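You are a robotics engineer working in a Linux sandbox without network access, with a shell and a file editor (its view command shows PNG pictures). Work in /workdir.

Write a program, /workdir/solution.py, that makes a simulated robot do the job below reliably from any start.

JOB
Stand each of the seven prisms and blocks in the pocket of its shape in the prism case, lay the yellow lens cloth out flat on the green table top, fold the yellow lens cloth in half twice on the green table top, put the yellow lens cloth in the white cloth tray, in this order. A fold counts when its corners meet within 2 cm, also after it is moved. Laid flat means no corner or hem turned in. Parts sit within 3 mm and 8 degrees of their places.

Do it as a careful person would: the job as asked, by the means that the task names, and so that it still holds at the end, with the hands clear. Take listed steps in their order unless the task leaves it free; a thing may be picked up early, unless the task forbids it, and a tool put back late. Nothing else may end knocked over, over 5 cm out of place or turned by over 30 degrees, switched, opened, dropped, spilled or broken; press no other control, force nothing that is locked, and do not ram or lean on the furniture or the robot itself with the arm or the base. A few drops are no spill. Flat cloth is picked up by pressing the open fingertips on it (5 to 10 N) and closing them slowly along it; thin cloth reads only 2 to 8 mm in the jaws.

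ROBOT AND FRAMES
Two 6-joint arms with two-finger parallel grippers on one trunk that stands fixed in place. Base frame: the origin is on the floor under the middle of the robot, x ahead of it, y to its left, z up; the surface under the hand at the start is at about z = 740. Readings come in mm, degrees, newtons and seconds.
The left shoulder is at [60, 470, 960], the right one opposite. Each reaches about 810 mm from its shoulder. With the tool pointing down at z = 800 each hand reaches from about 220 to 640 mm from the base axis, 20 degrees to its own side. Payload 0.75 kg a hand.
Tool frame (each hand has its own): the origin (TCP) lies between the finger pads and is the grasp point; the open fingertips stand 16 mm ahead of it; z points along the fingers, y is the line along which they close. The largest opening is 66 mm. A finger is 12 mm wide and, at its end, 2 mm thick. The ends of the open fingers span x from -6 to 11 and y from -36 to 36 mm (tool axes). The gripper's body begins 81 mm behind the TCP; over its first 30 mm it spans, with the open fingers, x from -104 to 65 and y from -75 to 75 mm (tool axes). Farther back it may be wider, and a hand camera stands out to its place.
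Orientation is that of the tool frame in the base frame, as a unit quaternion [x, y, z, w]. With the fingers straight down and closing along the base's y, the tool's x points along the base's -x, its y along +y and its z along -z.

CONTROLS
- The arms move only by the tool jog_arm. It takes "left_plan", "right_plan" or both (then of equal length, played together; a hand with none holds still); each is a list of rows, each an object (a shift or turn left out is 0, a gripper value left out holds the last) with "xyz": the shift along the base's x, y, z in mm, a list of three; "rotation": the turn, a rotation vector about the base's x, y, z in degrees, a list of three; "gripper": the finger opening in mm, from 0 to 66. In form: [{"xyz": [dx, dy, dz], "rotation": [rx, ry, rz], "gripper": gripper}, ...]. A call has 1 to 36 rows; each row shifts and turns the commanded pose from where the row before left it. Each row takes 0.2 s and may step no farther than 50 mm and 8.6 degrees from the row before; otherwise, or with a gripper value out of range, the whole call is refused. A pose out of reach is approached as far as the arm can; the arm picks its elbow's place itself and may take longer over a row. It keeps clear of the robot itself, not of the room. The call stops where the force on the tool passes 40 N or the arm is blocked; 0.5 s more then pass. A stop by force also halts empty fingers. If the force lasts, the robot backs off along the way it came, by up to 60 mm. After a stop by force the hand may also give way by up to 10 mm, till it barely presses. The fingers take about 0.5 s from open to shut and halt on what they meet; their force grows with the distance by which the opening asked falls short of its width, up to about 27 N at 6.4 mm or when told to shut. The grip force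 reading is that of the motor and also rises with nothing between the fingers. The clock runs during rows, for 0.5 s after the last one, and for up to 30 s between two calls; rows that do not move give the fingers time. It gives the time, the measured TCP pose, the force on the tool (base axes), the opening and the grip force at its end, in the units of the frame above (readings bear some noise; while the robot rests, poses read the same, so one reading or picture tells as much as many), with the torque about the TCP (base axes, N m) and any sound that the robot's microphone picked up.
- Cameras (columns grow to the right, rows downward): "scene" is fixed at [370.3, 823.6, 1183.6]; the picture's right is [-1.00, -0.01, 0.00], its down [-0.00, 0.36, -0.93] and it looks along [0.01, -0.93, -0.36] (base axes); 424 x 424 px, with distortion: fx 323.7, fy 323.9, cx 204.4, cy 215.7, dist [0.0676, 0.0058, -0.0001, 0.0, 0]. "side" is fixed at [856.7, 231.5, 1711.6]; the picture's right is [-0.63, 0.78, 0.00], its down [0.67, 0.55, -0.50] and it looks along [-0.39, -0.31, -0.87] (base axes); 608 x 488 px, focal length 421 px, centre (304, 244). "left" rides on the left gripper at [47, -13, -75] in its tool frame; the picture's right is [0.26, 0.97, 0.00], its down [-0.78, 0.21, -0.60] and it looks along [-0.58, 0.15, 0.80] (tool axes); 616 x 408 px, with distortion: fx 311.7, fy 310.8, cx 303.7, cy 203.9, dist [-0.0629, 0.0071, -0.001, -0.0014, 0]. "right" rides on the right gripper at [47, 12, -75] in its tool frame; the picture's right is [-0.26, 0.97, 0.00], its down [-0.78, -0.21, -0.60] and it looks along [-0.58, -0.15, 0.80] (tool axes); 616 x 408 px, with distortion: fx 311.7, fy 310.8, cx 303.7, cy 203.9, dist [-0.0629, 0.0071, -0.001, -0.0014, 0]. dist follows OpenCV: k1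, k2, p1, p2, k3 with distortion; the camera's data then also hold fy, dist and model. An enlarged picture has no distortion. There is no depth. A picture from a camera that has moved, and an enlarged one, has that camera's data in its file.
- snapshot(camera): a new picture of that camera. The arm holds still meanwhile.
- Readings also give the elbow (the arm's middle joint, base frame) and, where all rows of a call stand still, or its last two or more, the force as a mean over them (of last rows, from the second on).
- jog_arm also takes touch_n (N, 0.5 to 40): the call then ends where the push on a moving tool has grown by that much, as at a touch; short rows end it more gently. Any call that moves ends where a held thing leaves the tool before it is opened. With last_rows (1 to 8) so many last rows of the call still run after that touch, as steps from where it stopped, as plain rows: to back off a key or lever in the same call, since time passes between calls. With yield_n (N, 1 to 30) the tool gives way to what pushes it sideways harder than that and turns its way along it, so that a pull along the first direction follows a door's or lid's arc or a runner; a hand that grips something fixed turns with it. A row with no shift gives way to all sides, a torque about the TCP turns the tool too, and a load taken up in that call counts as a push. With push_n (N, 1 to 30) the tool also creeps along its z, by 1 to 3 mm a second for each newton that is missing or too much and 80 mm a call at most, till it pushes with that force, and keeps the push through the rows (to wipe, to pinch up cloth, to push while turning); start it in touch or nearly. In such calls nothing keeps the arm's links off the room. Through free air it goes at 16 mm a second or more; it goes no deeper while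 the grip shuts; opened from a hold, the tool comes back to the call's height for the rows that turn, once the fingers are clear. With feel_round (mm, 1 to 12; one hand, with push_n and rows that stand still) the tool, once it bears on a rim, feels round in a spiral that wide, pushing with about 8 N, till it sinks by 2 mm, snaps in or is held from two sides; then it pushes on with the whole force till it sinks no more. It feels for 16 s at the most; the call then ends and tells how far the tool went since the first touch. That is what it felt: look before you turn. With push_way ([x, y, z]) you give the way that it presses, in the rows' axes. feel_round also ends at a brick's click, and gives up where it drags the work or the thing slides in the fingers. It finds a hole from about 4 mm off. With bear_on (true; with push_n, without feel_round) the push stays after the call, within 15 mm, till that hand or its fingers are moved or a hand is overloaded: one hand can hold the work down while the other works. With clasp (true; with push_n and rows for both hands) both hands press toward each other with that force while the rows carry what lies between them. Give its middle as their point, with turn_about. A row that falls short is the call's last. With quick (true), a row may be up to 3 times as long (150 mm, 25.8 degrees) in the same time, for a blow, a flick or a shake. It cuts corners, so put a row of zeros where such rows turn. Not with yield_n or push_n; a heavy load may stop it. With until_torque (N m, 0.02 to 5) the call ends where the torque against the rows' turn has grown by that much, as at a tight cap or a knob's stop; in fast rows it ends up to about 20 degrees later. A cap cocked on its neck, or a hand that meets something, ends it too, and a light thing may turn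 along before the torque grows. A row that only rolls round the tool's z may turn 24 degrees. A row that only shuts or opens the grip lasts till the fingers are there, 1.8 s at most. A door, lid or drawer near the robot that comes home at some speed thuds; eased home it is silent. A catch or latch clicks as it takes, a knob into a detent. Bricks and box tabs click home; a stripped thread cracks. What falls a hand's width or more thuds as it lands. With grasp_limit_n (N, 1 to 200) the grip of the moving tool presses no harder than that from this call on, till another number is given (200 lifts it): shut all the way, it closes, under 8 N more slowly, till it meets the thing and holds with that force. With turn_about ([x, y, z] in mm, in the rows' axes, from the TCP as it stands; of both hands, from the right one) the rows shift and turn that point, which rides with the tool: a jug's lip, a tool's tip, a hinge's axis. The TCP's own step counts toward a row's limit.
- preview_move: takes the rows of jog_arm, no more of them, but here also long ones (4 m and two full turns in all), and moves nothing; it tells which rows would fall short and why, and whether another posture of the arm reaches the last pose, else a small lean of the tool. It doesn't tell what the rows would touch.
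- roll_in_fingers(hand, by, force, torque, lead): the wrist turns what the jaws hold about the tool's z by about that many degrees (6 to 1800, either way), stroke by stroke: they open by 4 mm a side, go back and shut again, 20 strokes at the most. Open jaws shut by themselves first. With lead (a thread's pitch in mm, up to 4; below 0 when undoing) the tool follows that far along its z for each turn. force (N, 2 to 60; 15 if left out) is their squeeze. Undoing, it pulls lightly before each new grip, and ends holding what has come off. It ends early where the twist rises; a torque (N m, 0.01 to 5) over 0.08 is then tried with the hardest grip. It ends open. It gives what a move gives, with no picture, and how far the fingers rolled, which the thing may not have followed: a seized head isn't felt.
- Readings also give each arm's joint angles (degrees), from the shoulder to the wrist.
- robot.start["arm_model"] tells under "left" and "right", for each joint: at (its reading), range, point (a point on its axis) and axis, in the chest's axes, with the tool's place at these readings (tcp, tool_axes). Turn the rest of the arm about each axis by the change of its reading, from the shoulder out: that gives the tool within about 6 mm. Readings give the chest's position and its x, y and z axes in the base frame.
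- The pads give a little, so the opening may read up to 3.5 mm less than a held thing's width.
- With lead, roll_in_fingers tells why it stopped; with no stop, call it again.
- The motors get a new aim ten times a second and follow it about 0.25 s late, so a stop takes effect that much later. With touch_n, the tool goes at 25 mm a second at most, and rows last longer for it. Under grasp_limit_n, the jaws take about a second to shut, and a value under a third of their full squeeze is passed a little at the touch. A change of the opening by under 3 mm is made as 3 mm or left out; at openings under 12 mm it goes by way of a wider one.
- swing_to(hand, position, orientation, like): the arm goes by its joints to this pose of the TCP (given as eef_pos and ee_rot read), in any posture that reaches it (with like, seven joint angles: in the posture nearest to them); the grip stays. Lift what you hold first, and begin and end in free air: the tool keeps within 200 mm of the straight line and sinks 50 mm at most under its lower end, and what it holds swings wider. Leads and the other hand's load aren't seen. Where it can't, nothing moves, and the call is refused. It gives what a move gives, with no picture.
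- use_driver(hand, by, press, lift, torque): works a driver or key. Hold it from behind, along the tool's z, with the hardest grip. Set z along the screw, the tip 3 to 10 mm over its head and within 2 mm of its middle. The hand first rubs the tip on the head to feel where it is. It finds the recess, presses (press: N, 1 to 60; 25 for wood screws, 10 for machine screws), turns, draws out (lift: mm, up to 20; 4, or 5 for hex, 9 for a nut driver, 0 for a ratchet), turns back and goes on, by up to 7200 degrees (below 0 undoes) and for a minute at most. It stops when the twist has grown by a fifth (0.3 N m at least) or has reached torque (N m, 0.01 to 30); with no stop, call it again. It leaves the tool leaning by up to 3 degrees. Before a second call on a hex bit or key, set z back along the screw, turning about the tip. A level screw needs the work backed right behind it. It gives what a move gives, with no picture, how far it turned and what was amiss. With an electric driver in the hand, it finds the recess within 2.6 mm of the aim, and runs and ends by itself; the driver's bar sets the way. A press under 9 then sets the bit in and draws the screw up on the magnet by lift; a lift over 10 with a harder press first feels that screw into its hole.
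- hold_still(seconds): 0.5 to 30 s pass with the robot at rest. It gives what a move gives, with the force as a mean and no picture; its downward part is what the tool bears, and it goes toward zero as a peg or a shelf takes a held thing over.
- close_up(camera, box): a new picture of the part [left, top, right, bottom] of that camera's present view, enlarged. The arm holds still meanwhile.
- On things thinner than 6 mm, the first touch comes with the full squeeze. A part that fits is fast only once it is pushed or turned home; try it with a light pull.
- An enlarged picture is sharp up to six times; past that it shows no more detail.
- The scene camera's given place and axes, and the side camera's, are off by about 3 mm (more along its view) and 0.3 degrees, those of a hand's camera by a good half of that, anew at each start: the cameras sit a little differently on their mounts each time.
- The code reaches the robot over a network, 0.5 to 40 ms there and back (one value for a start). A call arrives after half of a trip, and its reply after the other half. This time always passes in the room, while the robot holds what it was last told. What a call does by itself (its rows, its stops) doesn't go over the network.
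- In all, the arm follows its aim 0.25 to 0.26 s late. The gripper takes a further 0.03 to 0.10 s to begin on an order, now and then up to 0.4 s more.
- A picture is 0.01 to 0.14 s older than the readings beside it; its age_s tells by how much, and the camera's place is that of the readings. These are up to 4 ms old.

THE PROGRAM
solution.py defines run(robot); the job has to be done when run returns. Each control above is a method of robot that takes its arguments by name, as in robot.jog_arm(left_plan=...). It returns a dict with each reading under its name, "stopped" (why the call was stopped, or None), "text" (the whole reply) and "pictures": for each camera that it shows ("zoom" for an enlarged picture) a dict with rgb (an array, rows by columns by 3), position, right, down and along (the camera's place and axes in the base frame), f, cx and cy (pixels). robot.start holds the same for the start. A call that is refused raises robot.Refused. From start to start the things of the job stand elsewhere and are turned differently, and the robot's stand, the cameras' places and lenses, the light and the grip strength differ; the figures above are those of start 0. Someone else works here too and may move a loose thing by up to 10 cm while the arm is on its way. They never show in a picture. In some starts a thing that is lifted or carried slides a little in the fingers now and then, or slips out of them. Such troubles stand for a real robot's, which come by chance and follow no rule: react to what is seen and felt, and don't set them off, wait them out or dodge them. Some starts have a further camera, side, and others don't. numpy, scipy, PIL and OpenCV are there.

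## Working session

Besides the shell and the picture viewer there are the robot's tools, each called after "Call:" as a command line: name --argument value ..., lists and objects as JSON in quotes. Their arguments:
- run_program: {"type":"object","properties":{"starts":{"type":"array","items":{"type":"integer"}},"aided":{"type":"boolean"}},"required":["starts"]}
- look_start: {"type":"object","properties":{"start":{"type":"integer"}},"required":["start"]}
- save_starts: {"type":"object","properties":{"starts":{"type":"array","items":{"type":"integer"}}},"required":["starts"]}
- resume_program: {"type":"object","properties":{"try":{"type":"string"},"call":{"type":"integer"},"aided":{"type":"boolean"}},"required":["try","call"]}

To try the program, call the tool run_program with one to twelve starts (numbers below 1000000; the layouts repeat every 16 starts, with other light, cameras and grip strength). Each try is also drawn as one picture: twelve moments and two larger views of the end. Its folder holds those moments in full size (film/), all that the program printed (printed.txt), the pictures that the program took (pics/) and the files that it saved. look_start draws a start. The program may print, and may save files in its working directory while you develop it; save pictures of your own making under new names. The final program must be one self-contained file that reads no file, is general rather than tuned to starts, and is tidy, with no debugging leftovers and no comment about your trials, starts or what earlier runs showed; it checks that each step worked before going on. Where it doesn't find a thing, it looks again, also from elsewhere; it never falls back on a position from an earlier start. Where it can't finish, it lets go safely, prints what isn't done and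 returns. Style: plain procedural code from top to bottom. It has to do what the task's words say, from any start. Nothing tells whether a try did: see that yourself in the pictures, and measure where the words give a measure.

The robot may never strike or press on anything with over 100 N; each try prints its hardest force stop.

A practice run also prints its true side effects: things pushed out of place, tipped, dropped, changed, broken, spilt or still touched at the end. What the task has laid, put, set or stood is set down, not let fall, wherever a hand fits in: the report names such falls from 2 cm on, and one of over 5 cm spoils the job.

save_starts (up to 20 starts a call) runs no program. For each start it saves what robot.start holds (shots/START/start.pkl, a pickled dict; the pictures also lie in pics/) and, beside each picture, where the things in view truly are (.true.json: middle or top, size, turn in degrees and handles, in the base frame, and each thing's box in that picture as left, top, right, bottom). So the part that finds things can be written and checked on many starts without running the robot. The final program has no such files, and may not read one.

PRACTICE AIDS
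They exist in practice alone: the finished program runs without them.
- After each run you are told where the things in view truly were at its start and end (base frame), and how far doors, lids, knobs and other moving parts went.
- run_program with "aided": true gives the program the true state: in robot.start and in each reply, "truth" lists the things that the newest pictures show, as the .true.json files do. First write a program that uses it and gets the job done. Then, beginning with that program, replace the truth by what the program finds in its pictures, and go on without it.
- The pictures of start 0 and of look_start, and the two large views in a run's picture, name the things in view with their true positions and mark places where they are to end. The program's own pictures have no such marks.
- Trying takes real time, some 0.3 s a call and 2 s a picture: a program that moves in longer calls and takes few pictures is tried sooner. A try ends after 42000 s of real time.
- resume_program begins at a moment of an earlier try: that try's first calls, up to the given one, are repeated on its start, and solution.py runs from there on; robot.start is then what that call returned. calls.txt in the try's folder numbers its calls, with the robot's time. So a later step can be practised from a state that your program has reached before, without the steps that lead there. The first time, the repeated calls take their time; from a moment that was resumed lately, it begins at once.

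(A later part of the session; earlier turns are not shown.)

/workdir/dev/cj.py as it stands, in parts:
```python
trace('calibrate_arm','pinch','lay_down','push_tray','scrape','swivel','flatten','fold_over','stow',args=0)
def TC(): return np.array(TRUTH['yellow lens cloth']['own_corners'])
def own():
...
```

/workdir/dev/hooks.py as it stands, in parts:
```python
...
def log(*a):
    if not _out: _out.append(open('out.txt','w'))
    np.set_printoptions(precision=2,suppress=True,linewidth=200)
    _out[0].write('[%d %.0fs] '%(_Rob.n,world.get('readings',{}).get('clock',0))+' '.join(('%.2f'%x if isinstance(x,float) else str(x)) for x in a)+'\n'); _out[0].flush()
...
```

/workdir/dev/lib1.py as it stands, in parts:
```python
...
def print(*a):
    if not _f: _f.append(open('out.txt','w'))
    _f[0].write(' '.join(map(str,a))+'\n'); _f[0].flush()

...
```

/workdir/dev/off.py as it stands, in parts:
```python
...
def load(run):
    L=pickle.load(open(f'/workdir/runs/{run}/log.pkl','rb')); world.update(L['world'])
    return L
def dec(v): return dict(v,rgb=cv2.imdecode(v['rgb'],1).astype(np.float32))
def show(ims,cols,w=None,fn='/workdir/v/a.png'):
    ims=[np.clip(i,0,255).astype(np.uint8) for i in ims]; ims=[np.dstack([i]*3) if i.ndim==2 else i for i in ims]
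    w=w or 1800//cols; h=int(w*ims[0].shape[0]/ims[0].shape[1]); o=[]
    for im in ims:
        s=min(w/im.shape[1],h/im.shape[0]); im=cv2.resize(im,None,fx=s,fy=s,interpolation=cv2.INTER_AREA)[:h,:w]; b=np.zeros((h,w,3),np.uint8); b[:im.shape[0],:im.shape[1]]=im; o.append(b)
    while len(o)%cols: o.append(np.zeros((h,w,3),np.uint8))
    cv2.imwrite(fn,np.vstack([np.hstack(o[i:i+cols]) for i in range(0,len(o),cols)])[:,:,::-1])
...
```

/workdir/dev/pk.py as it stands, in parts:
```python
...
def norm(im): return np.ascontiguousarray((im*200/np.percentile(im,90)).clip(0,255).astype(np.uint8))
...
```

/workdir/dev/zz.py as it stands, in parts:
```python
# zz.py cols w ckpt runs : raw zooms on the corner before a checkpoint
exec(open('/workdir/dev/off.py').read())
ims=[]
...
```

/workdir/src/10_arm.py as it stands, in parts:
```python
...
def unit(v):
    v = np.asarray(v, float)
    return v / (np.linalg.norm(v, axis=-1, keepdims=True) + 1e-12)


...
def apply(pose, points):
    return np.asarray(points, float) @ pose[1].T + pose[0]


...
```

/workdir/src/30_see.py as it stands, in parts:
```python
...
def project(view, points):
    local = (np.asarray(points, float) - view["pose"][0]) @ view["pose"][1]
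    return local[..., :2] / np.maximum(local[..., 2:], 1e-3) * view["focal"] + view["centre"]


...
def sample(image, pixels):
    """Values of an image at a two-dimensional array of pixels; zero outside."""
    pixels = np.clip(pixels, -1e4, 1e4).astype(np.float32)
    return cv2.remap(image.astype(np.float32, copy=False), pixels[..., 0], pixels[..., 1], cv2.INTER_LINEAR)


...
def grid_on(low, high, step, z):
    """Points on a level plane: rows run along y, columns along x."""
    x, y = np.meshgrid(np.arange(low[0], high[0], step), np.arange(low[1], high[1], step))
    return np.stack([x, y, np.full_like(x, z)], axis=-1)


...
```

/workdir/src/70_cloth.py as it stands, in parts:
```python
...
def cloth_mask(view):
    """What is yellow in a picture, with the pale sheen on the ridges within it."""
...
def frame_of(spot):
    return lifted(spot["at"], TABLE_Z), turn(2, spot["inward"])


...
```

```bash
cd /workdir && cat > dev/sp.py <<'EOF'
# sp.py RUN [from_s] : compact story of the spreading
import sys,re
for run in sys.argv[1:]:
    run,_,t0=run.partition(':'); print('==',run); line=''
    for l in open('/workdir/runs/%s/out.txt'%run):
        m=re.match(r'\[(\d+) (\d+)s\] +(.*)',l)
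        if not m or int(m[2])<int(t0 or 0): continue
        t=m[3]
        if t.startswith('SEE') and float(t.split()[2])<0.78: line+=' a%s'%t.split()[2]
        elif t.startswith('CHOSE'): line+=' lay%d'%t.count('([')
        elif t.startswith('PINCH') and float(t.split('open ')[1].split()[0])<1.25: line+=' miss'
        elif t.startswith('NO PLAN') and not line.endswith('NP'): line+=' NP'
        elif 'held thing left' in t: line+=' slip'
        elif t.startswith('smooth'): line+=' tread'+''.join(re.findall(r"'([lr])",t))
        elif t.startswith(('scrape','swivel')): line+=' '+t.split()[0]+('!' if 'False' in t else '')
        elif t.startswith('STATE'):
            cs=re.findall(r'd *(\d+) z *(-?\d+) s *(-?\d+) b *(-?\d+)',t)
            print(m[1],m[2]+'s',line,'=>',' '.join('%s/%s(%s,%s)'%c if int(c[0])>9 or int(c[1])>7 or int(c[3])+int(c[2])/2>15 else '.' for c in cs),re.search(r'\[[^]]*\]',t)[0] if min(map(int,re.search(r'\[([^]]*)\]',t)[1].split()))<279 else ''); line=''
        elif t.startswith('RES flat'): print('FLAT'); break
EOF
python3 dev/sp.py 109_start36 109_start39 109_start33:670 109_start35:720 109_start37:640 109_start38:455 109_start40:690 | cut -c1-170
```

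```text
== 109_start36
338 640s  a0.19 lay1 miss a0.39 lay2 slip NP a0.67 lay2 a0.70 lay2 miss NP a0.68 lay2 a0.71 lay2 NP a0.67 lay2 NP a0.43 lay2 slip a0.56 lay1 a0.55 lay2 miss NP a0.61 lay2
349 670s  treadlr => 17/1(8,-3) 6/10(11,13) 5/8(3,5) 8/10(2,4) 
359 698s  treadlr => 0/1(9,15) 6/10(10,12) 5/8(3,5) . [291 284 276 290]
374 727s  scrape => 4/1(6,15) 4/9(5,6) 7/9(5,5) . 
385 756s  treadlr => 1/1(8,18) 4/10(6,7) . . 
400 784s  swivel => . 10/1(8,8) 9/10(5,7) . [293 290 288 266]
415 812s  swivel => . . . 7/11(0,0) 
FLAT
== 109_start39
186 347s  a0.18 lay1 slip a0.18 lay1 miss miss a0.31 lay2 a0.46 lay2 a0.31 lay2 a0.53 lay2 => 4/11(-4,0) . 6/9(2,2) 18/1(10,22) 
197 379s  treadlr => 1/10(-3,-2) . . 18/1(10,23) 
208 408s  treadlr => . . . 6/1(11,25) 
223 436s  swivel => . . . . 
238 463s  scrape => . . . . 
249 494s  treadlr => . . . . 
FLAT
== 109_start33
447 899s  a0.24 lay1 a0.36 lay2 a0.38 lay2 a0.56 lay2 slip a0.38 lay2 a0.69 lay2 => 40/1(20,37) 4/12(10,8) 15/1(7,3) . [289 273 275 279]
458 929s  treadlr => 39/1(20,26) . . . [288 278 283 281]
470 960s  treadr => 38/1(19,20) . . . 
485 988s  swivel => . 28/1(20,29) . . 
== 109_start35
428 838s  a0.22 lay1 a0.32 lay2 a0.51 lay2 => 10/1(10,8) 54/24(23,21) . 60/1(28,59) [289 267 280 294]
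440 870s  treadr => . 54/23(23,23) . 60/1(29,50) [289 266 282 294]
452 902s  treadl => 10/1(8,5) 57/24(24,23) . 59/1(29,50) [285 270 284 295]
467 930s  scrape => . 17/9(14,19) . 62/1(31,51) 
478 962s  treadlr => . 14/2(15,24) . 61/1(28,43) 
492 989s  swivel => 58/1(25,49) . 13/3(14,31) . 
== 109_start37
413 802s  a0.23 lay1 a0.19 lay1 miss a0.48 lay2 a0.44 lay2 => 48/1(11,26) 20/5(18,23) . 26/1(12,2) [212 290 288 288]
490 952s  lay2 slip a0.56 lay2 a0.76 lay2 a0.75 lay2 => 11/6(15,31) 16/1(7,11) 21/1(5,18) 30/1(11,12) [280 253 289 267]
501 984s  treadlr => 9/6(15,30) . 16/1(3,12) 31/1(8,13) [284 265 289 260]
== 109_start38
339 654s  a0.24 lay2 a0.23 lay2 a0.23 lay1 miss a0.21 lay2 NP a0.55 lay2 => 71/1(27,48) . 15/11(13,17) 10/22(-1,0) [279 250 289 270]
385 732s  lay2 a0.63 lay2 => 40/1(12,7) 20/1(10,23) 15/10(11,16) . [247 284 291 285]
413 787s  lay2 miss => 3/1(7,13) 41/1(2,8) 18/5(16,18) . [227 290 290 278]
532 993s  lay2 slip a0.35 lay2 a0.29 lay2 a0.26 lay2 miss => 38/2(3,12) 21/3(19,22) . 16/14(7,0) [253 292 260 269]
== 109_start40
423 856s  a0.30 lay2 a0.39 lay2 a0.66 lay2 => 30/2(2,8) 4/16(4,4) 11/9(14,21) 5/8(4,4) [253 285 294 288]
433 885s  treadlr => 31/1(0,0) . 4/3(9,12) 4/8(2,0) [259 293 297 285]
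444 915s  treadlr => 41/1(13,20) . . . 
459 943s  swivel => . 38/1(15,16) . 7/3(8,18) [287 273 290 292]
474 970s  scrape => . . . 9/3(10,22) 
485 1003s  treadlr => . . . 8/4(9,19) 
```

```bash
cd /workdir && for s in 33 35 41 39 37 40; do echo "== $s"; grep -E "REL (let go|before|smoothed|under)|aim|RES flat" -B0 runs/109_start$s/out.txt | sed 's/  */ /g; s/REL //; s/^\[[0-9]* //' | cut -c1-110 | head -18;  grep -B4 "RES flat" runs/109_start$s/out.txt | grep -m1 STATE| cut -c1-140; done
```

```text
== 33
338s] RES flat max 413 []
--
356s] aim left [5. 5.] True
356s] aim right [-1. -3.] True
376s] let go |l 0:+8 -14 z12 1:+1 -13 z0 |r 2:-4 -12 z0 3:+7 -7 z1
--
407s] before sweep |r 2:+1 +5 z0 3:+12 +10 z1
--
420s] before tread |r 2:+3 +5 z0 3:+11 +11 z1
--
443s] smoothed |r 2:+3 +8 z0 3:+8 +15 z2
--
447s] before sweep |r 0:+16 +1 z12 1:+9 -2 z0
--
459s] before tread |r 0:+10 +0 z9 1:+8 -2 z0
--
482s] smoothed |r 0:+4 -1 z6 1:+7 -2 z0
--
[161 338s] STATE 0.96 t9  | d10 z 1 s 1 b 3 | d 4 z 1 s11 b 7 | d 7 z 8 s 2 b 1 | d 5 z 1 s 5 b 5 [281 295 294 281] [430  -4] 1
== 35
263s] RES flat max 414 []
--
281s] aim left [11. -5.] True
281s] aim right [-5. 1.] True
298s] let go |l 2:-7 -4 z0 3:+15 +2 z21 |r 0:-2 -15 z7 1:-1 +2 z0
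--
327s] before sweep |r 0:+7 -6 z7 1:+12 +7 z0
--
340s] before tread |r 0:+6 -4 z4 1:+14 +8 z0
--
363s] smoothed |r 0:+8 +0 z0 1:+22 +13 z0
--
366s] before sweep |r 2:-1 -6 z0 3:+19 +2 z21
--
379s] before tread |r 2:+2 -10 z0 3:+3 -1 z11
--
402s] smoothed |r 2:-4 -9 z0 3:-13 -6 z5
--
[129 263s] STATE 0.95 t20  | d11 z10 s 1 b-2 | d 2 z 1 s 2 b 2 | d 5 z 1 s 5 b 1 | d 1 z 1 s 4 b10 [282 289 296 284] [439   1] -1
== 41
334s] RES flat max 417 []
--
352s] aim left [-3. 2.] True
352s] aim right [-0. 8.] True
367s] let go |l 1:+20 +6 z10 2:-1 -2 z3 |r 0:-6 +8 z1 3:-7 +1 z0
--
398s] before sweep |r 0:+0 +3 z2 3:+2 -4 z0
--
410s] before tread |r 0:+0 +2 z0 3:+2 -6 z0
--
434s] smoothed |r 0:-4 +5 z0 3:-1 -2 z0
--
438s] before sweep |r 1:+25 +12 z10 2:+2 +3 z3
--
450s] before tread |r 1:+12 +9 z12 2:+2 +0 z2
--
473s] smoothed |r 1:+4 +0 z11 2:-3 -10 z1
--
[160 334s] STATE 0.98 t10  | d 4 z 4 s 0 b 0 | d 3 z 1 s 1 b 2 | d 4 z 4 s 2 b 0 | d 4 z 1 s10 b 3 [294 292 282 287] [429  -4] -3
== 39
494s] RES flat max 411 []
--
512s] aim left [ 3. -3.] True
512s] aim right [-2. -2.] True
528s] let go |l 1:-2 +4 z0 2:+10 +1 z2 |r 0:+2 +4 z1 3:+26 +1 z12
--
556s] before sweep |r 0:-2 +6 z2 3:+23 +4 z12
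--
568s] before tread |r 0:-3 +6 z3 3:+8 +6 z17
--
590s] smoothed |r 0:-6 +6 z2 3:-3 +5 z10
--
594s] before sweep |r 1:+3 +4 z0 2:+15 +3 z2
--
607s] before tread |r 1:+4 +3 z0 2:+13 +2 z2
--
630s] smoothed |r 1:-2 -1 z0 2:-2 -3 z2
--
[249 494s] STATE 0.97 t7  | d 3 z 1 s 7 b 5 | d 4 z 6 s 3 b 6 | d 4 z 1 s 9 b 8 | d 6 z 6 s 0 b 1 [282 283 294 294] [431 -82] -1
== 37
323s] RES flat max 416 []
--
342s] aim left [1. 3.] True
342s] aim right [-4. 3.] True
352s] let go |l 0:-11 +3 z1 3:-5 +2 z2 |r 1:-3 -11 z1 2:-6 -12 z0
--
383s] before sweep |r 1:+9 -8 z1 2:+6 -8 z0
--
396s] before tread |r 1:+9 -7 z1 2:+5 -6 z0
--
419s] smoothed |r 1:+3 -8 z1 2:+0 -7 z0
--
423s] before sweep |r 0:-5 -9 z1 3:+2 -11 z2
--
435s] before tread |r 0:-6 -11 z0 3:+3 -11 z1
--
458s] smoothed |r 0:-12 -12 z1 3:-6 -11 z1
--
[167 323s] STATE 0.96 t9  | d 8 z 3 s 3 b 8 | d 5 z 4 s 2 b 0 | d 4 z 5 s 4 b 8 | d 7 z 1 s 7 b 7 [284 291 290 285] [433 -15] 0
== 40
365s] RES flat max 405 []
--
383s] aim left [ 11. -11.] True
383s] aim right [-8. -4.] True
395s] let go |l 2:+11 +7 z0 3:+6 -6 z9 |r 0:+1 -4 z2 1:-1 -1 z3
--
425s] before sweep |r 0:+1 -1 z1 1:+0 +2 z1
--
438s] before tread |r 0:+2 -2 z0 1:+1 +2 z0
--
462s] smoothed |r 0:+1 +2 z0 1:+0 +5 z0
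--
466s] before sweep |r 2:+19 +12 z0 3:+15 -2 z9
--
478s] before tread |r 2:+21 +10 z0 3:+9 -3 z9
--
503s] smoothed |r 2:+3 +11 z0 3:-11 -4 z0
--
[173 365s] STATE 0.96 t13  | d20 z 1 s 6 b 2 | d 3 z 1 s 6 b 8 | d 1 z 5 s 4 b 3 | d 3 z 8 s-1 b 0 [287 294 288 277] [430  -2] 0
```

```bash
cd /workdir && cat dev/off.py | cut -c1-200; cat > dev/pe.py <<'EOF'
# pe.py tag w RUN... : peek pictures with true tips
exec(open('/workdir/dev/off.py').read())
tag=sys.argv[1]; ims=[]
for run in sys.argv[3:]:
    L=load(run); row={}
    for v in L['views']:
        if v.get('peek') and tag in v['peek'][0]:
            _,k,off,tilt,c,quad=v['peek']; d=dec(v); im=d['rgb'].astype(np.uint8).copy()
            for p in project(d,np.array(v['truth']['yellow lens cloth']['own_corners'])): cv2.circle(im,tuple(p.astype(int).tolist()),4,(255,0,0),1)
            cv2.putText(im,'%s k%d %d %d'%(run[-2:],k,off,tilt),(5,25),0,0.8,(255,255,255),2); row[(k,tilt>10,off)]=im
    for k in sorted({k[0] for k in row}):
        ims+=[row.get((k,)+key,np.zeros_like(im)) for key in ((False,0),(True,-45),(True,0),(True,45))]
print(im.shape); show(ims,4,int(sys.argv[2]))
EOF
python3 dev/pe.py packet 400 109_start32 109_start33 109_start35 109_start40 109_start41
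```

```text
import glob,pickle,sys,time,json
import os; os.path.exists("/workdir/v/a.png") and os.remove("/workdir/v/a.png")
exec(''.join(open(f).read() for f in sorted(glob.glob('/workdir/src/*.py'))))
np.set_printoptions(precision=2,suppress=True,linewidth=200)
class Fake:
    def __init__(s,n): s.start=pickle.load(open(f'/workdir/shots/{n%16}/start.pkl','rb'))
def truth0(n): return {t['name']:t for t in json.load(open(f'/workdir/shots/{n%16}/pics/000_side.true.json'))['things']}
def load(run):
    L=pickle.load(open(f'/workdir/runs/{run}/log.pkl','rb')); world.update(L['world'])
    return L
def dec(v): return dict(v,rgb=cv2.imdecode(v['rgb'],1).astype(np.float32))
def show(ims,cols,w=None,fn='/workdir/v/a.png'):
    ims=[np.clip(i,0,255).astype(np.uint8) for i in ims]; ims=[np.dstack([i]*3) if i.ndim==2 else i for i in ims]
    w=w or 1800//cols; h=int(w*ims[0].shape[0]/ims[0].shape[1]); o=[]
    for im in ims:
        s=min(w/im.shape[1],h/im.shape[0]); im=cv2.resize(im,None,fx=s,fy=s,interpolation=cv2.INTER_AREA)[:h,:w]; b=np.zeros((h,w,3),np.uint8); b[:im.shape[0],:im.shape[1]]=im; o.append(b)
    while len(o)%cols: o.append(np.zeros((h,w,3),np.uint8))
    cv2.imwrite(fn,np.vstack([np.hstack(o[i:i+cols]) for i in range(0,len(o),cols)])[:,:,::-1])
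def draw_prism(im,view,name,pose,col=(255,0,0)):
    fr=wire_frame(name,1.5); w=edges_in_sight(fr,apply(inverse(pose),view['pose'][0]))
    for p in project(view,apply(pose,fr[0][w>0])): cv2.circle(im,(int(p[0]*8),int(p[1]*8)),6,col,-1,cv2.LINE_AA,3)
    return im
def u8(v): return np.ascontiguousarray(np.clip(v['rgb'],0,255).astype(np.uint8))
(411, 616, 3)
```

View /workdir/v/a.png

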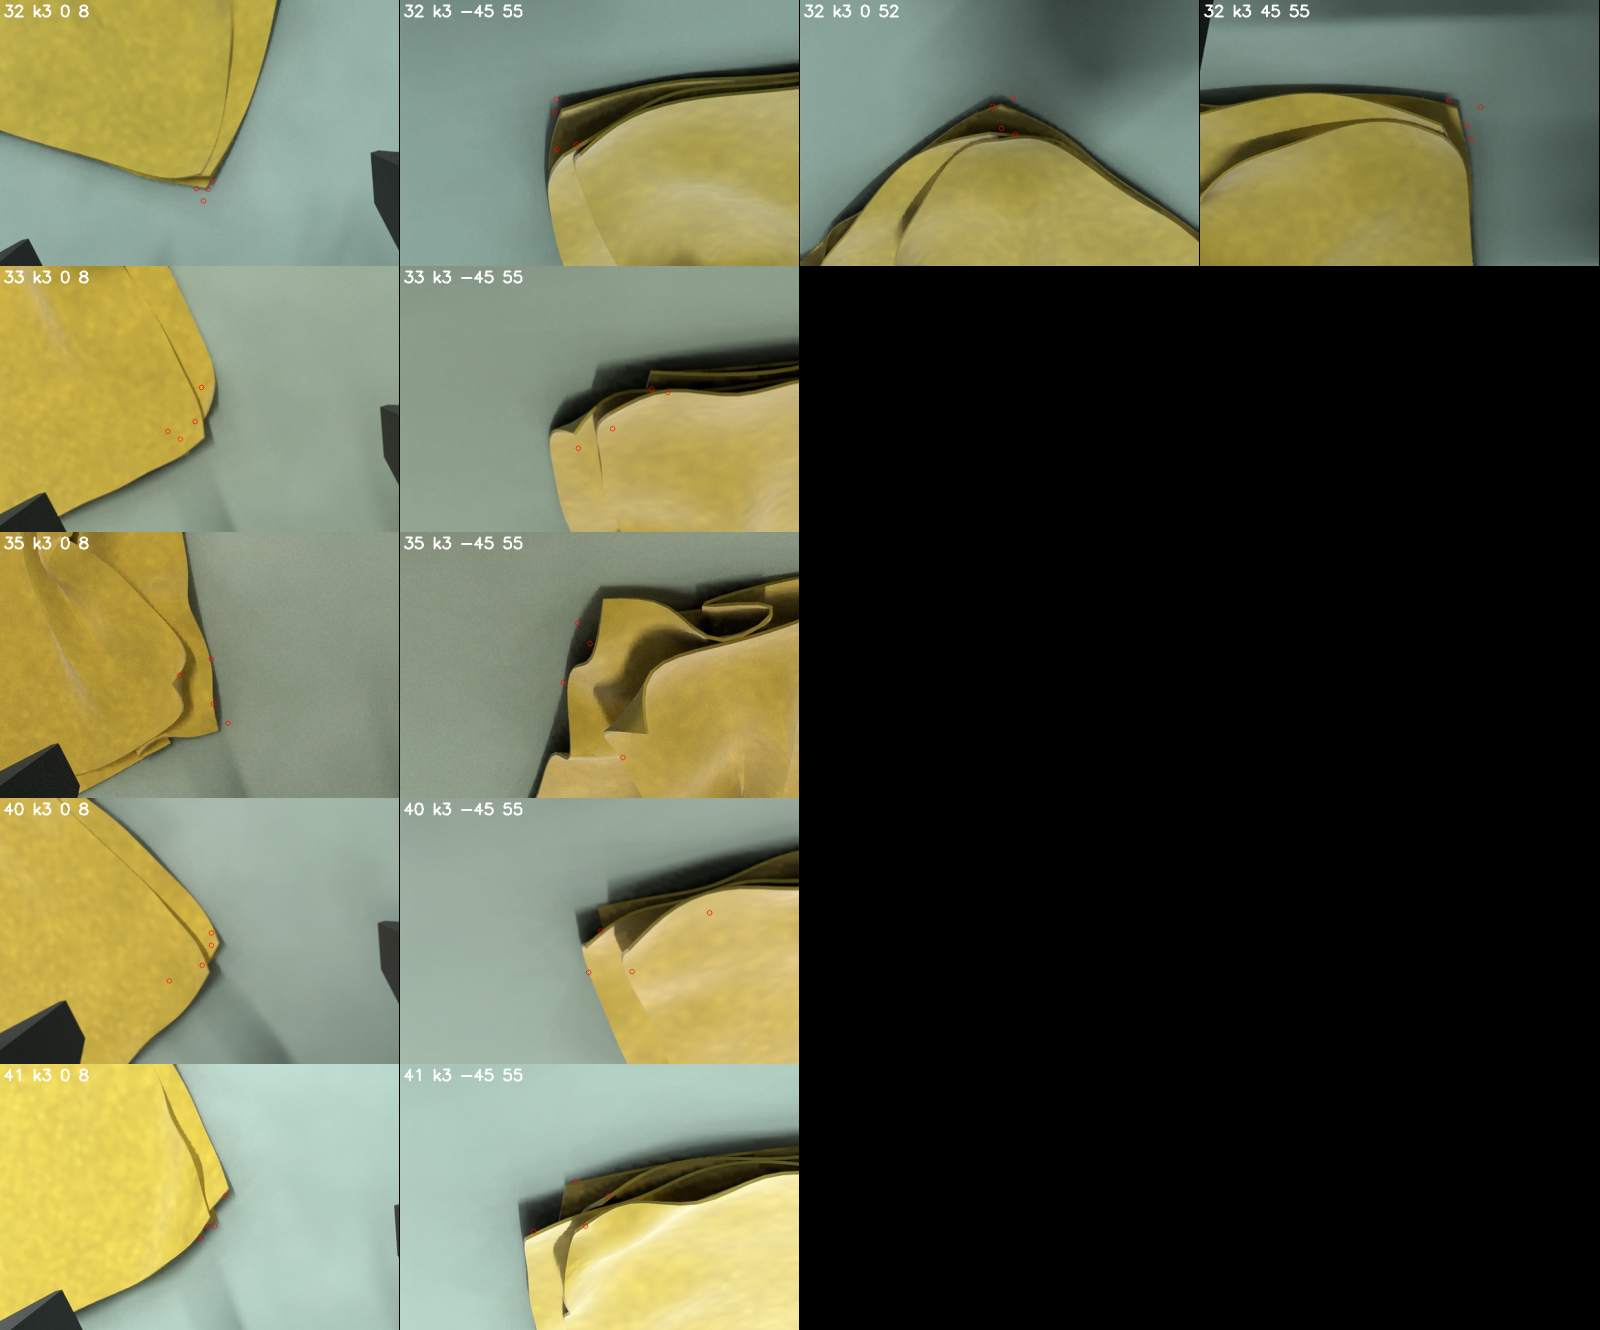

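```bash
cd /workdir && sed -i 's/            cv2.putText(im/            im=im[::-1,::-1].copy(); cv2.putText(im/' dev/pe.py && python3 dev/pe.py tray 400 109_start33 109_start34 109_start36 109_start37 109_start39 109_start41
```

```text
(411, 616, 3)
```

View /workdir/v/a.png

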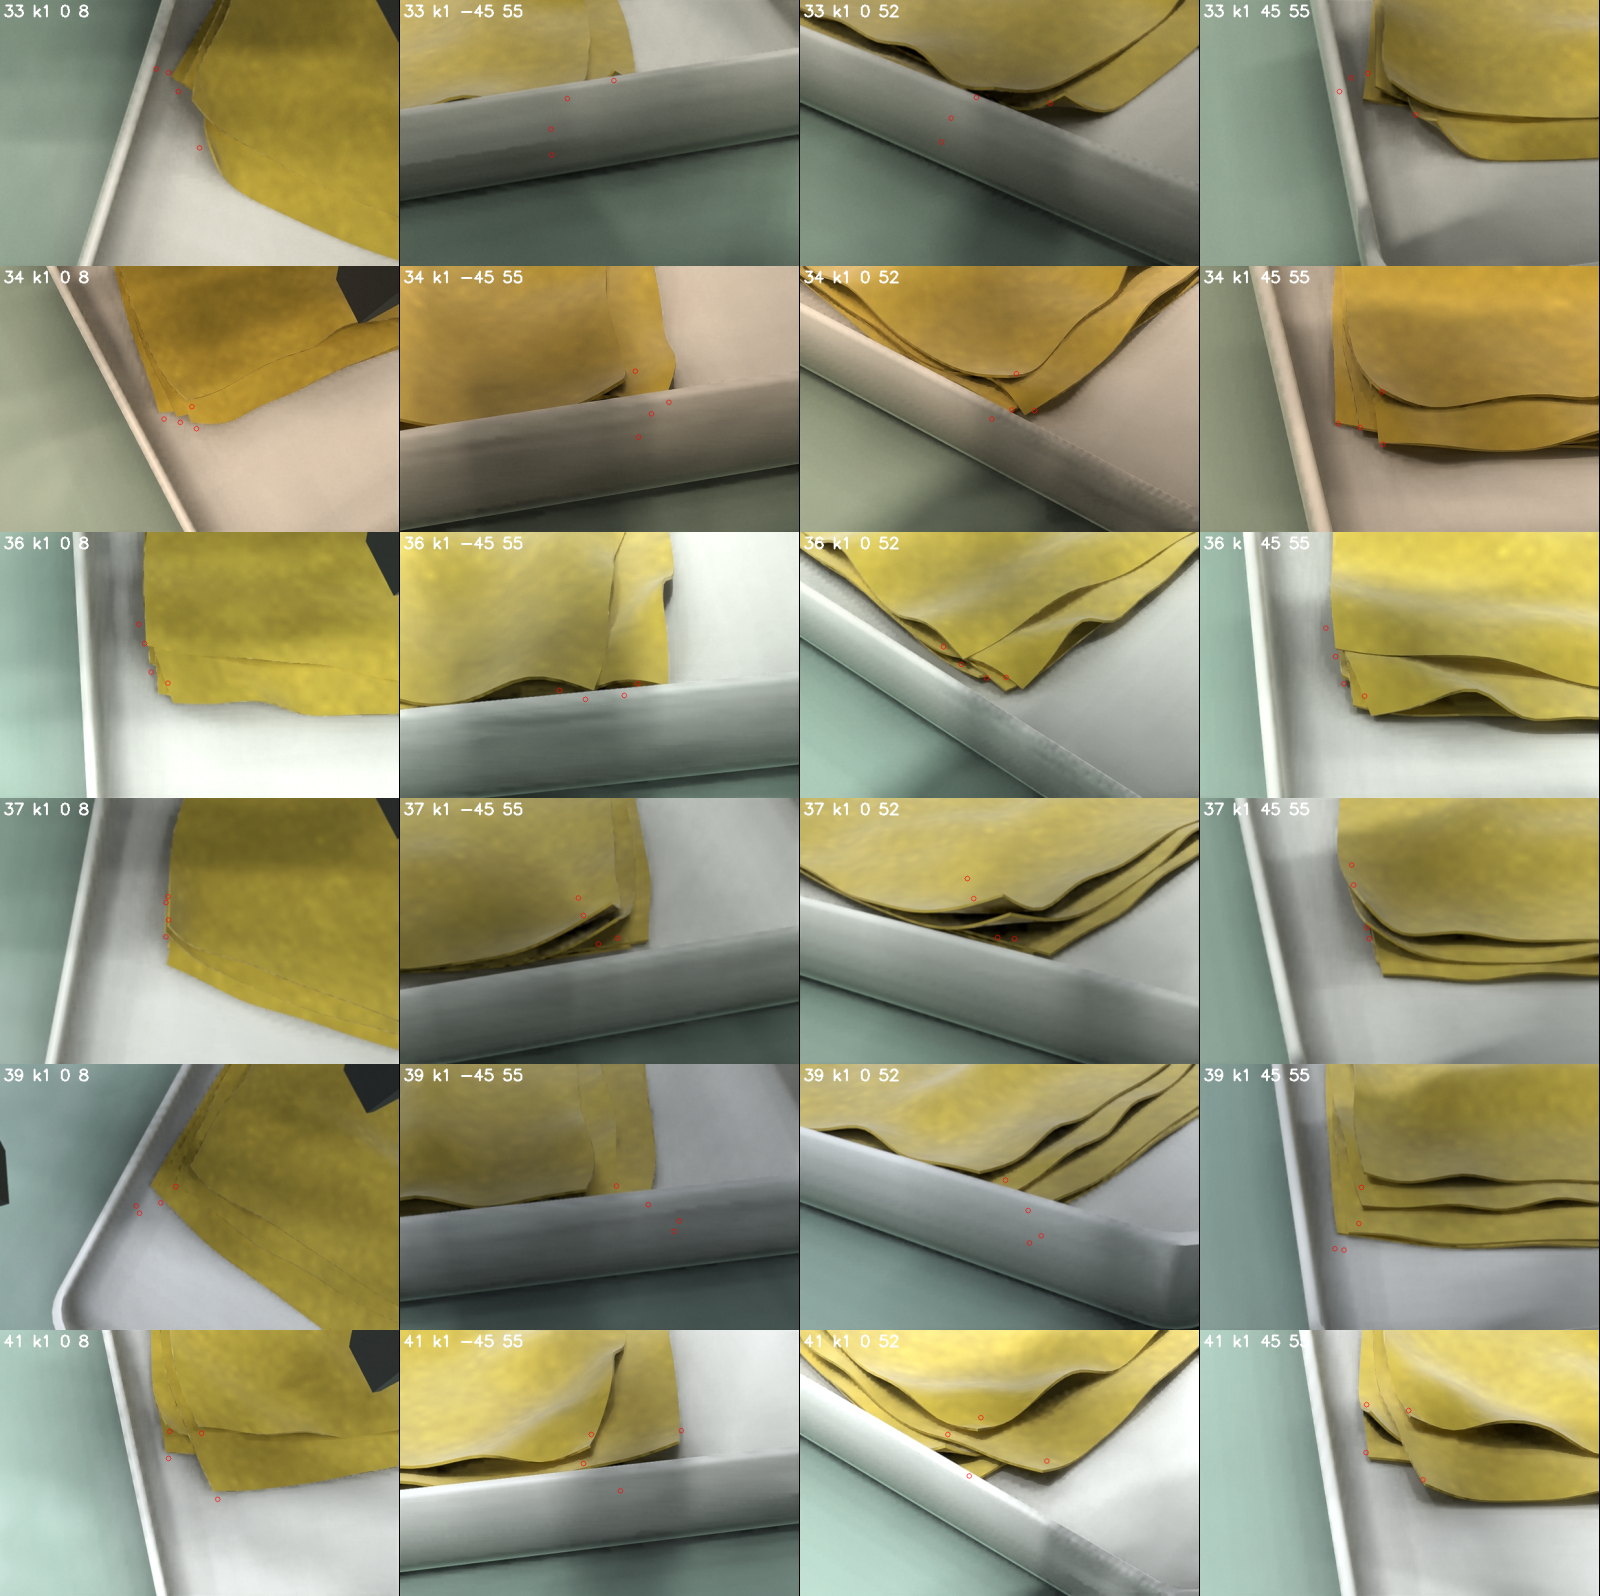

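```bash
cd /workdir && cat > dev/lay.py <<'EOF'
# lay.py NNN : corner offsets per layer (u outward from the last fold, v outward from the first, z), relative to the bottom corner
import sys,glob,pickle,numpy as np
rows={}; C=lambda t:np.array(t['own_corners'])
for pre in sys.argv[1:]:
  for r in sorted(glob.glob('/workdir/runs/%s*'%pre)):
    try: L=pickle.load(open(r+'/log.pkl','rb'))
    except Exception: continue
    s=''
    for v in L['views']:
        k=v.get('result'); t=v['truth'].get('yellow lens cloth')
        if k=='brought':
            b=C(t)
            if t['lies_open']>0.8: up1=b[:,0]<b[:,0].mean()
            else: b2=b; up2=b[:,0]<b[:,0].mean()
        if k=='fold2' and t['lies_open']<0.36:
            order=[int(np.flatnonzero(m)[0]) if m.any() else 0 for m in (~up1&~up2,up1&~up2,up1&up2,~up1&up2)]
            d=b2[order[1]]-b2[order[0]]; e=b2[order[2]]-b2[order[3]]
            s+='\n'+r[-11:]+' strip 2:%+3d%+3d%3d 3:%+3d%+3d%3d'%(d[0],-d[1],d[2],-e[0],-e[1],e[2])
        if k in('fold2','stowed') and t['lies_open']<0.36:
            T=C(t); Q=np.array(t['corners'])[:,:2]; a=Q[1]-Q[0]; a=np.degrees(np.arctan2(a[1],a[0])); a=np.radians((a+45)%90-45+180*(k=='stowed')*0)
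            if k=='stowed':
                o=T[:,:2].mean(0)-Q.mean(0); h=np.arctan2(o[1],o[0])+np.pi/4; a+=np.round((h-a)/(np.pi/2))*np.pi/2
            M=np.array([[np.cos(a),np.sin(a),0],[np.sin(a),-np.cos(a),0],[0,0,1]]); D=(T[order[1:]]-T[order[0]])@M.T
            m=np.linalg.norm(T[:,None]-T[None],axis=2).max(); m2=np.linalg.norm(T[:,None,:2]-T[None,:,:2],axis=2).max()
            s+=' | %s %2d/%2d'%(k[0],m,m2)+''.join('  %+3d%+3d%3d'%tuple(x) for x in D.round())
            if m<45: rows.setdefault(k,[]).append(D.ravel())
    print(s[1:] or r[-11:]+' -')
for k,v in rows.items(): print(k,'mean',np.mean(v,0).round().reshape(3,3).tolist(),'sd',np.std(v,0).round().reshape(3,3).tolist())
EOF
python3 dev/lay.py 109; for s in 32 33 34 36 37 39 40 41; do echo "== $s"; sed -n '/smooth strip/,/RES fold2/p' runs/109_start$s/out.txt | grep -E "REL (let go|before|smoothed)|aim|PINCH r|MEASURES" | sed 's/  */ /g; s/REL //; s/^\[[0-9]* [0-9]*s\]//; s/off.*open/open/; s/|l *|r//' | tail -8 | tr '\n' ';' | cut -c1-480; echo; done
```

```text
109_start32 strip 2: -4+10  4 3: -1 +0  1 | f 12/ 8   -1 +8  2   +0 +4 11   -4 +5 11 | s 13/10   -2 +3  3   -2 -1 12  -10 +2  9
109_start33 strip 2: +1 +3  6 3: +0 -8  2 | f 23/21   +4 +5  2  +20 -9  7  +13 +2  9 | s 27/26   +0 -4  5  +15-22  7   +4 -8 10
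109_start34 strip 2: +5 -4  2 3: -6 +3  0 | f 17/14   +6 -2  2  +12 -7  0  +11-10  9 | s 13/12   +3 -5  2   +7-10  1   +0-10  9
109_start35 strip 2: -2+12  5 3: -2 +4  1 | f 29/25   -6+16  1   -4+25  2  -10 +3 21 | s 28/24   -2+15  3   -4+23  2  -16 +2 17
109_start36 strip 2: +5 +2  2 3: -1 +0  7 | f 11/11   +7 +0  0  +11 -4  0   +5 +0  4 | s 19/18   +8 -2 -1  +11 -7 -2   -5 +2  4
109_start37 strip 2: +5 +3  0 3: -3 -1  1 | f 17/ 9   +8 +3  1   -1 +7 11   -1 +5 16 | s 18/10   +5 -1  1   -3 +3 11   -4 +4 16
109_start38 strip 2: +8 +0  1 3: -7 +2  6 | f 107/70   +7 +1  1  -61 -7 84  -60-22 71
109_start39 strip 2: +1 -2  2 3: -3 -1  8 | f 17/15   +2 -3  1   -3 -1  2  -13 +1  8 | s 17/15   +1 -3  1   -7 -6  3  -14 -6  8
109_start40 strip 2:+20 -1  0 3: -2 +0  0 | f 29/28  +24 +4  0  +28 +1  8  +17 +8 14 | s 14/14   -4 -1  1   +3 -1  8  -11 +2  9
109_start41 strip 2:-12 +2 10 3: +7 -2  0 | f 18/18   -6 +2  6  +10 -6  7   -1 +0 11 | s 27/27   -8 -1  8  +16-15  6   -6-12  8
109_start46 -
109_start47 -
fold2 mean [[4.0, 4.0, 2.0], [8.0, 1.0, 5.0], [2.0, 2.0, 11.0]] sd [[9.0, 5.0, 2.0], [10.0, 10.0, 4.0], [10.0, 5.0, 5.0]]
stowed mean [[0.0, 0.0, 3.0], [4.0, -4.0, 5.0], [-7.0, -3.0, 10.0]] sd [[5.0, 6.0, 2.0], [8.0, 12.0, 4.0], [6.0, 6.0, 4.0]]
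== 32
 PINCH r 2 13 open 3.00 touch [37. 3.] pin [31. 4.]; aim left [ -1. -12.] True; aim right [-1. -4.] True; let go  0:+13 -6 z14 1:+13 -5 z23 2:-7 -4 z4 3:-3 -11 z0; before sweep |r 0:+17 +4 z14 1:+18 +5 z23 2:-2 +6 z4 3:+2 -1 z0; before tread |r 0:+11 +5 z13 1:+4 +4 z18 2:-1 +6 z4 3:+3 -1 z0; smoothed |r 0:-4 +2 z11 1:-6 -2 z11 2:-8 +2 z2 3:-3 -4 z0; MEASURES [145. 150. 147. 139.] 8;

== 33
 PINCH r 2 13 open 2.00 touch [35. 3.] pin [40. 5.]; aim left [ 9. -7.] True; aim right [-0. 1.] True; let go  0:+2 -8 z3 1:+7 -8 z0 2:+20 -13 z28 3:+12 -21 z14; before sweep |r 0:+12 +1 z3 1:+17 +0 z0 2:+30 -5 z28 3:+22 -13 z14; before tread |r 0:+18 +10 z3 1:+23 +9 z0 2:+17 -2 z11 3:+20 -11 z8; smoothed |r 0:+6 +9 z2 1:+13 +9 z0 2:+3 +0 z9 3:+6 -12 z7; MEASURES [138. 147. 158. 150.] 10;

== 34
 PINCH r 2 13 open 2.20 touch [34. 6.] pin [31. 6.]; aim left [-7. -1.] True; aim right [-1. -3.] True; let go  0:+5 +7 z2 1:+9 +4 z7 2:+15 -8 z12 3:+7 +13 z0; before sweep |r 0:+9 +7 z2 1:+13 +4 z7 2:+19 -8 z12 3:+11 +13 z0; before tread |r 0:+10 +6 z2 1:+9 -1 z2 2:+15 -6 z7 3:+11 +12 z0; smoothed |r 0:-8 +6 z2 1:-8 -1 z0 2:-5 -3 z9 3:-6 +12 z0; MEASURES [147. 152. 144. 144.] 7;

== 36
 PINCH r 2 13 open 2.20 touch [36. 3.] pin [39. 4.]; aim left [-0. -2.] True; aim right [1. 1.] True; let go  0:+1 -5 z3 1:+7 -10 z3 2:+20 -10 z13 3:+6 +0 z3; before sweep |r 0:+1 -6 z3 1:+6 -11 z3 2:+19 -11 z13 3:+5 -1 z3; before tread |r 0:+5 -3 z1 1:+2 -7 z0 2:+11 -2 z7 3:+10 +2 z1; smoothed |r 0:-3 -3 z0 1:-3 -8 z0 2:-2 -1 z4 3:+1 +3 z0; MEASURES [140. 150. 149. 148.] 9;

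== 37
 PINCH r 2 13 open 2.30 touch [35. 4.] pin [40. 4.]; aim left [-5. -2.] True; aim right [ 4. -2.] True; let go  0:-4 -23 z1 1:+6 -13 z17 2:+16 -22 z16 3:+1 -19 z0; before sweep |r 0:+1 -22 z1 1:+10 -13 z17 2:+20 -22 z16 3:+5 -18 z0; before tread |r 0:+2 -23 z1 1:+3 -14 z13 2:+8 -18 z17 3:+7 -19 z0; smoothed |r 0:-13 -27 z1 1:-13 -18 z11 2:-11 -18 z16 3:-7 -21 z0; MEASURES [140. 147. 145. 153.] 6;

== 39
 PINCH r 2 13 open 2.00 touch [34. 4.] pin [40. 7.]; aim left [2. 1.] True; aim right [3. 0.] True; let go  0:+23 +1 z10 1:-1 +1 z0 2:+0 -1 z1 3:+3 +4 z2; before sweep |r 0:+32 +3 z10 1:+8 +4 z0 2:+8 +2 z1 3:+12 +6 z2; before tread |r 0:+25 +11 z10 1:+8 +3 z0 2:+9 +1 z0 3:+12 +7 z1; smoothed |r 0:-1 +10 z8 1:-9 -1 z0 2:-8 -4 z1 3:-6 +1 z2; MEASURES [142. 148. 143. 148.] 6;

== 40
 PINCH r 2 13 open 2.20 touch [32. 8.] pin [37. 6.]; aim left [ 2. -4.] True; aim right [-4. -0.] True; let go  0:+6 -31 z21 1:+20 -28 z15 2:+20 -8 z0 3:+4 -24 z0; before sweep |r 0:+9 -12 z21 1:+23 -10 z15 2:+23 +11 z0 3:+7 -6 z0; before tread |r 0:+8 -5 z13 1:+18 +3 z6 2:+28 +17 z0 3:+11 +0 z0; smoothed |r 0:-9 -5 z8 1:-7 +8 z14 2:+9 +17 z0 3:-8 +0 z0; MEASURES [145. 148. 143. 146.] 7;

== 41
 PINCH r 2 13 open 2.10 touch [34. 4.] pin [40. 2.]; aim left [1. 2.] True; aim right [2. 3.] True; let go  0:+12 -15 z12 1:+10 +6 z10 2:+1 -2 z0 3:+32 -4 z9; before sweep |r 0:+13 -7 z12 1:+12 +14 z10 2:+3 +6 z0 3:+34 +4 z9; before tread |r 0:+8 -5 z9 1:+13 +16 z8 2:+5 +8 z0 3:+18 +6 z12; smoothed |r 0:-12 -8 z7 1:-8 +10 z6 2:-10 +4 z0 3:-9 +4 z11; MEASURES [137. 151. 147. 151.] 10;
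```

```bash
cd /workdir && cat > dev/tips.py <<'EOF'
def hem_runs(shade):
    """For each cell: how much of a hem runs from it along the rows, for 18 mm and with any waves."""
    step = np.clip(ndimage.gaussian_filter(shade, (1.0, 1.3), order=(1, 0)) / TH, 0.0, 1.0)
    run = np.zeros_like(step)
    for weight in np.linspace(0.5, 1.5, LEN) / LEN:
        ahead = np.roll(run, -1, axis=1)
        run = weight * step + np.maximum(ahead, ndimage.maximum_filter1d(ahead, 3, axis=0) - 0.1 * weight)
    return run
TH=0.03; LEN=36
def layer_tips(view, corner):
    frame = frame_of(dict(corner, inward=corner["inward"] - 45.0))
    grid = apply(frame, grid_on((-25, -25), (70, 70), 0.5, 4.0))
    rgb = sample(view["rgb"], project(view, grid))
    shade = np.log(np.maximum(rgb[..., 0] - 0.7*rgb[..., 2], 0.0) + 12.0)
    shade = np.where(sample(cloth_mask(view), project(view, grid)) > 0.5, np.log(rgb[..., 0] + 10.0), 3.5)
    score = np.minimum(hem_runs(shade), hem_runs(shade.T).T)[:150, :150]
    peaks = (score > 0.72) & (score == ndimage.maximum_filter(score, 9))
    tips = grid[:150, :150][peaks]
    return tips, rgb, score, np.argwhere(peaks)
EOF
cat > dev/tt.py <<'EOF'
exec(open('/workdir/dev/off.py').read()); exec(open('/workdir/dev/tips.py').read())
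ims=[]; offs=eval(sys.argv[1]); tags=sys.argv[2].split(',')
def diam(P): return np.linalg.norm(P[:,None]-P[None],axis=2).max() if len(P) else -1
for r in sorted(sum((glob.glob('/workdir/runs/%s*'%p) for p in sys.argv[3:]),[])):
    run=r.split('/')[-1]; L=load(run)
    for v in L['views']:
        if v.get('peek') and v['peek'][2] in offs and v['peek'][3]>10 and v['peek'][0][5:] in tags:
            tag,k,off,tilt,c,quad=v['peek']; d=dec(v); tips,rgb,score,pk=layer_tips(d,c)
            T=np.array(v['truth']['yellow lens cloth']['own_corners']); T=T[np.linalg.norm(T[:,:2]-c['at'],axis=1)<70]
            sc=((T.mean(0)-d['pose'][0])@d['pose'][1][:,2])/d['focal']; sl=unit(T.mean(0)-d['pose'][0]); fl=lambda P:P-np.outer(P@sl,sl)
            im=cv2.resize(rgb,None,fx=2,fy=2).astype(np.uint8)
            for p in pk: cv2.circle(im,(2*int(p[1]),2*int(p[0])),4,(0,0,255),1); cv2.putText(im,'%d'%(100*score[tuple(p)]),(2*int(p[1])-28,2*int(p[0])),0,0.4,(0,0,255),1)
            cv2.putText(im,'%s %s %d true %d proj %d est %d'%(run[-2:],tag[5:],off,diam(T),diam(fl(T)),diam(fl(tips))),(5,370),0,0.55,(255,0,0),2); ims.append(im)
show(ims,5,340)
EOF
python3 dev/tt.py "(0,)" tray,packet,strip 109
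```

```text
(no output)
```

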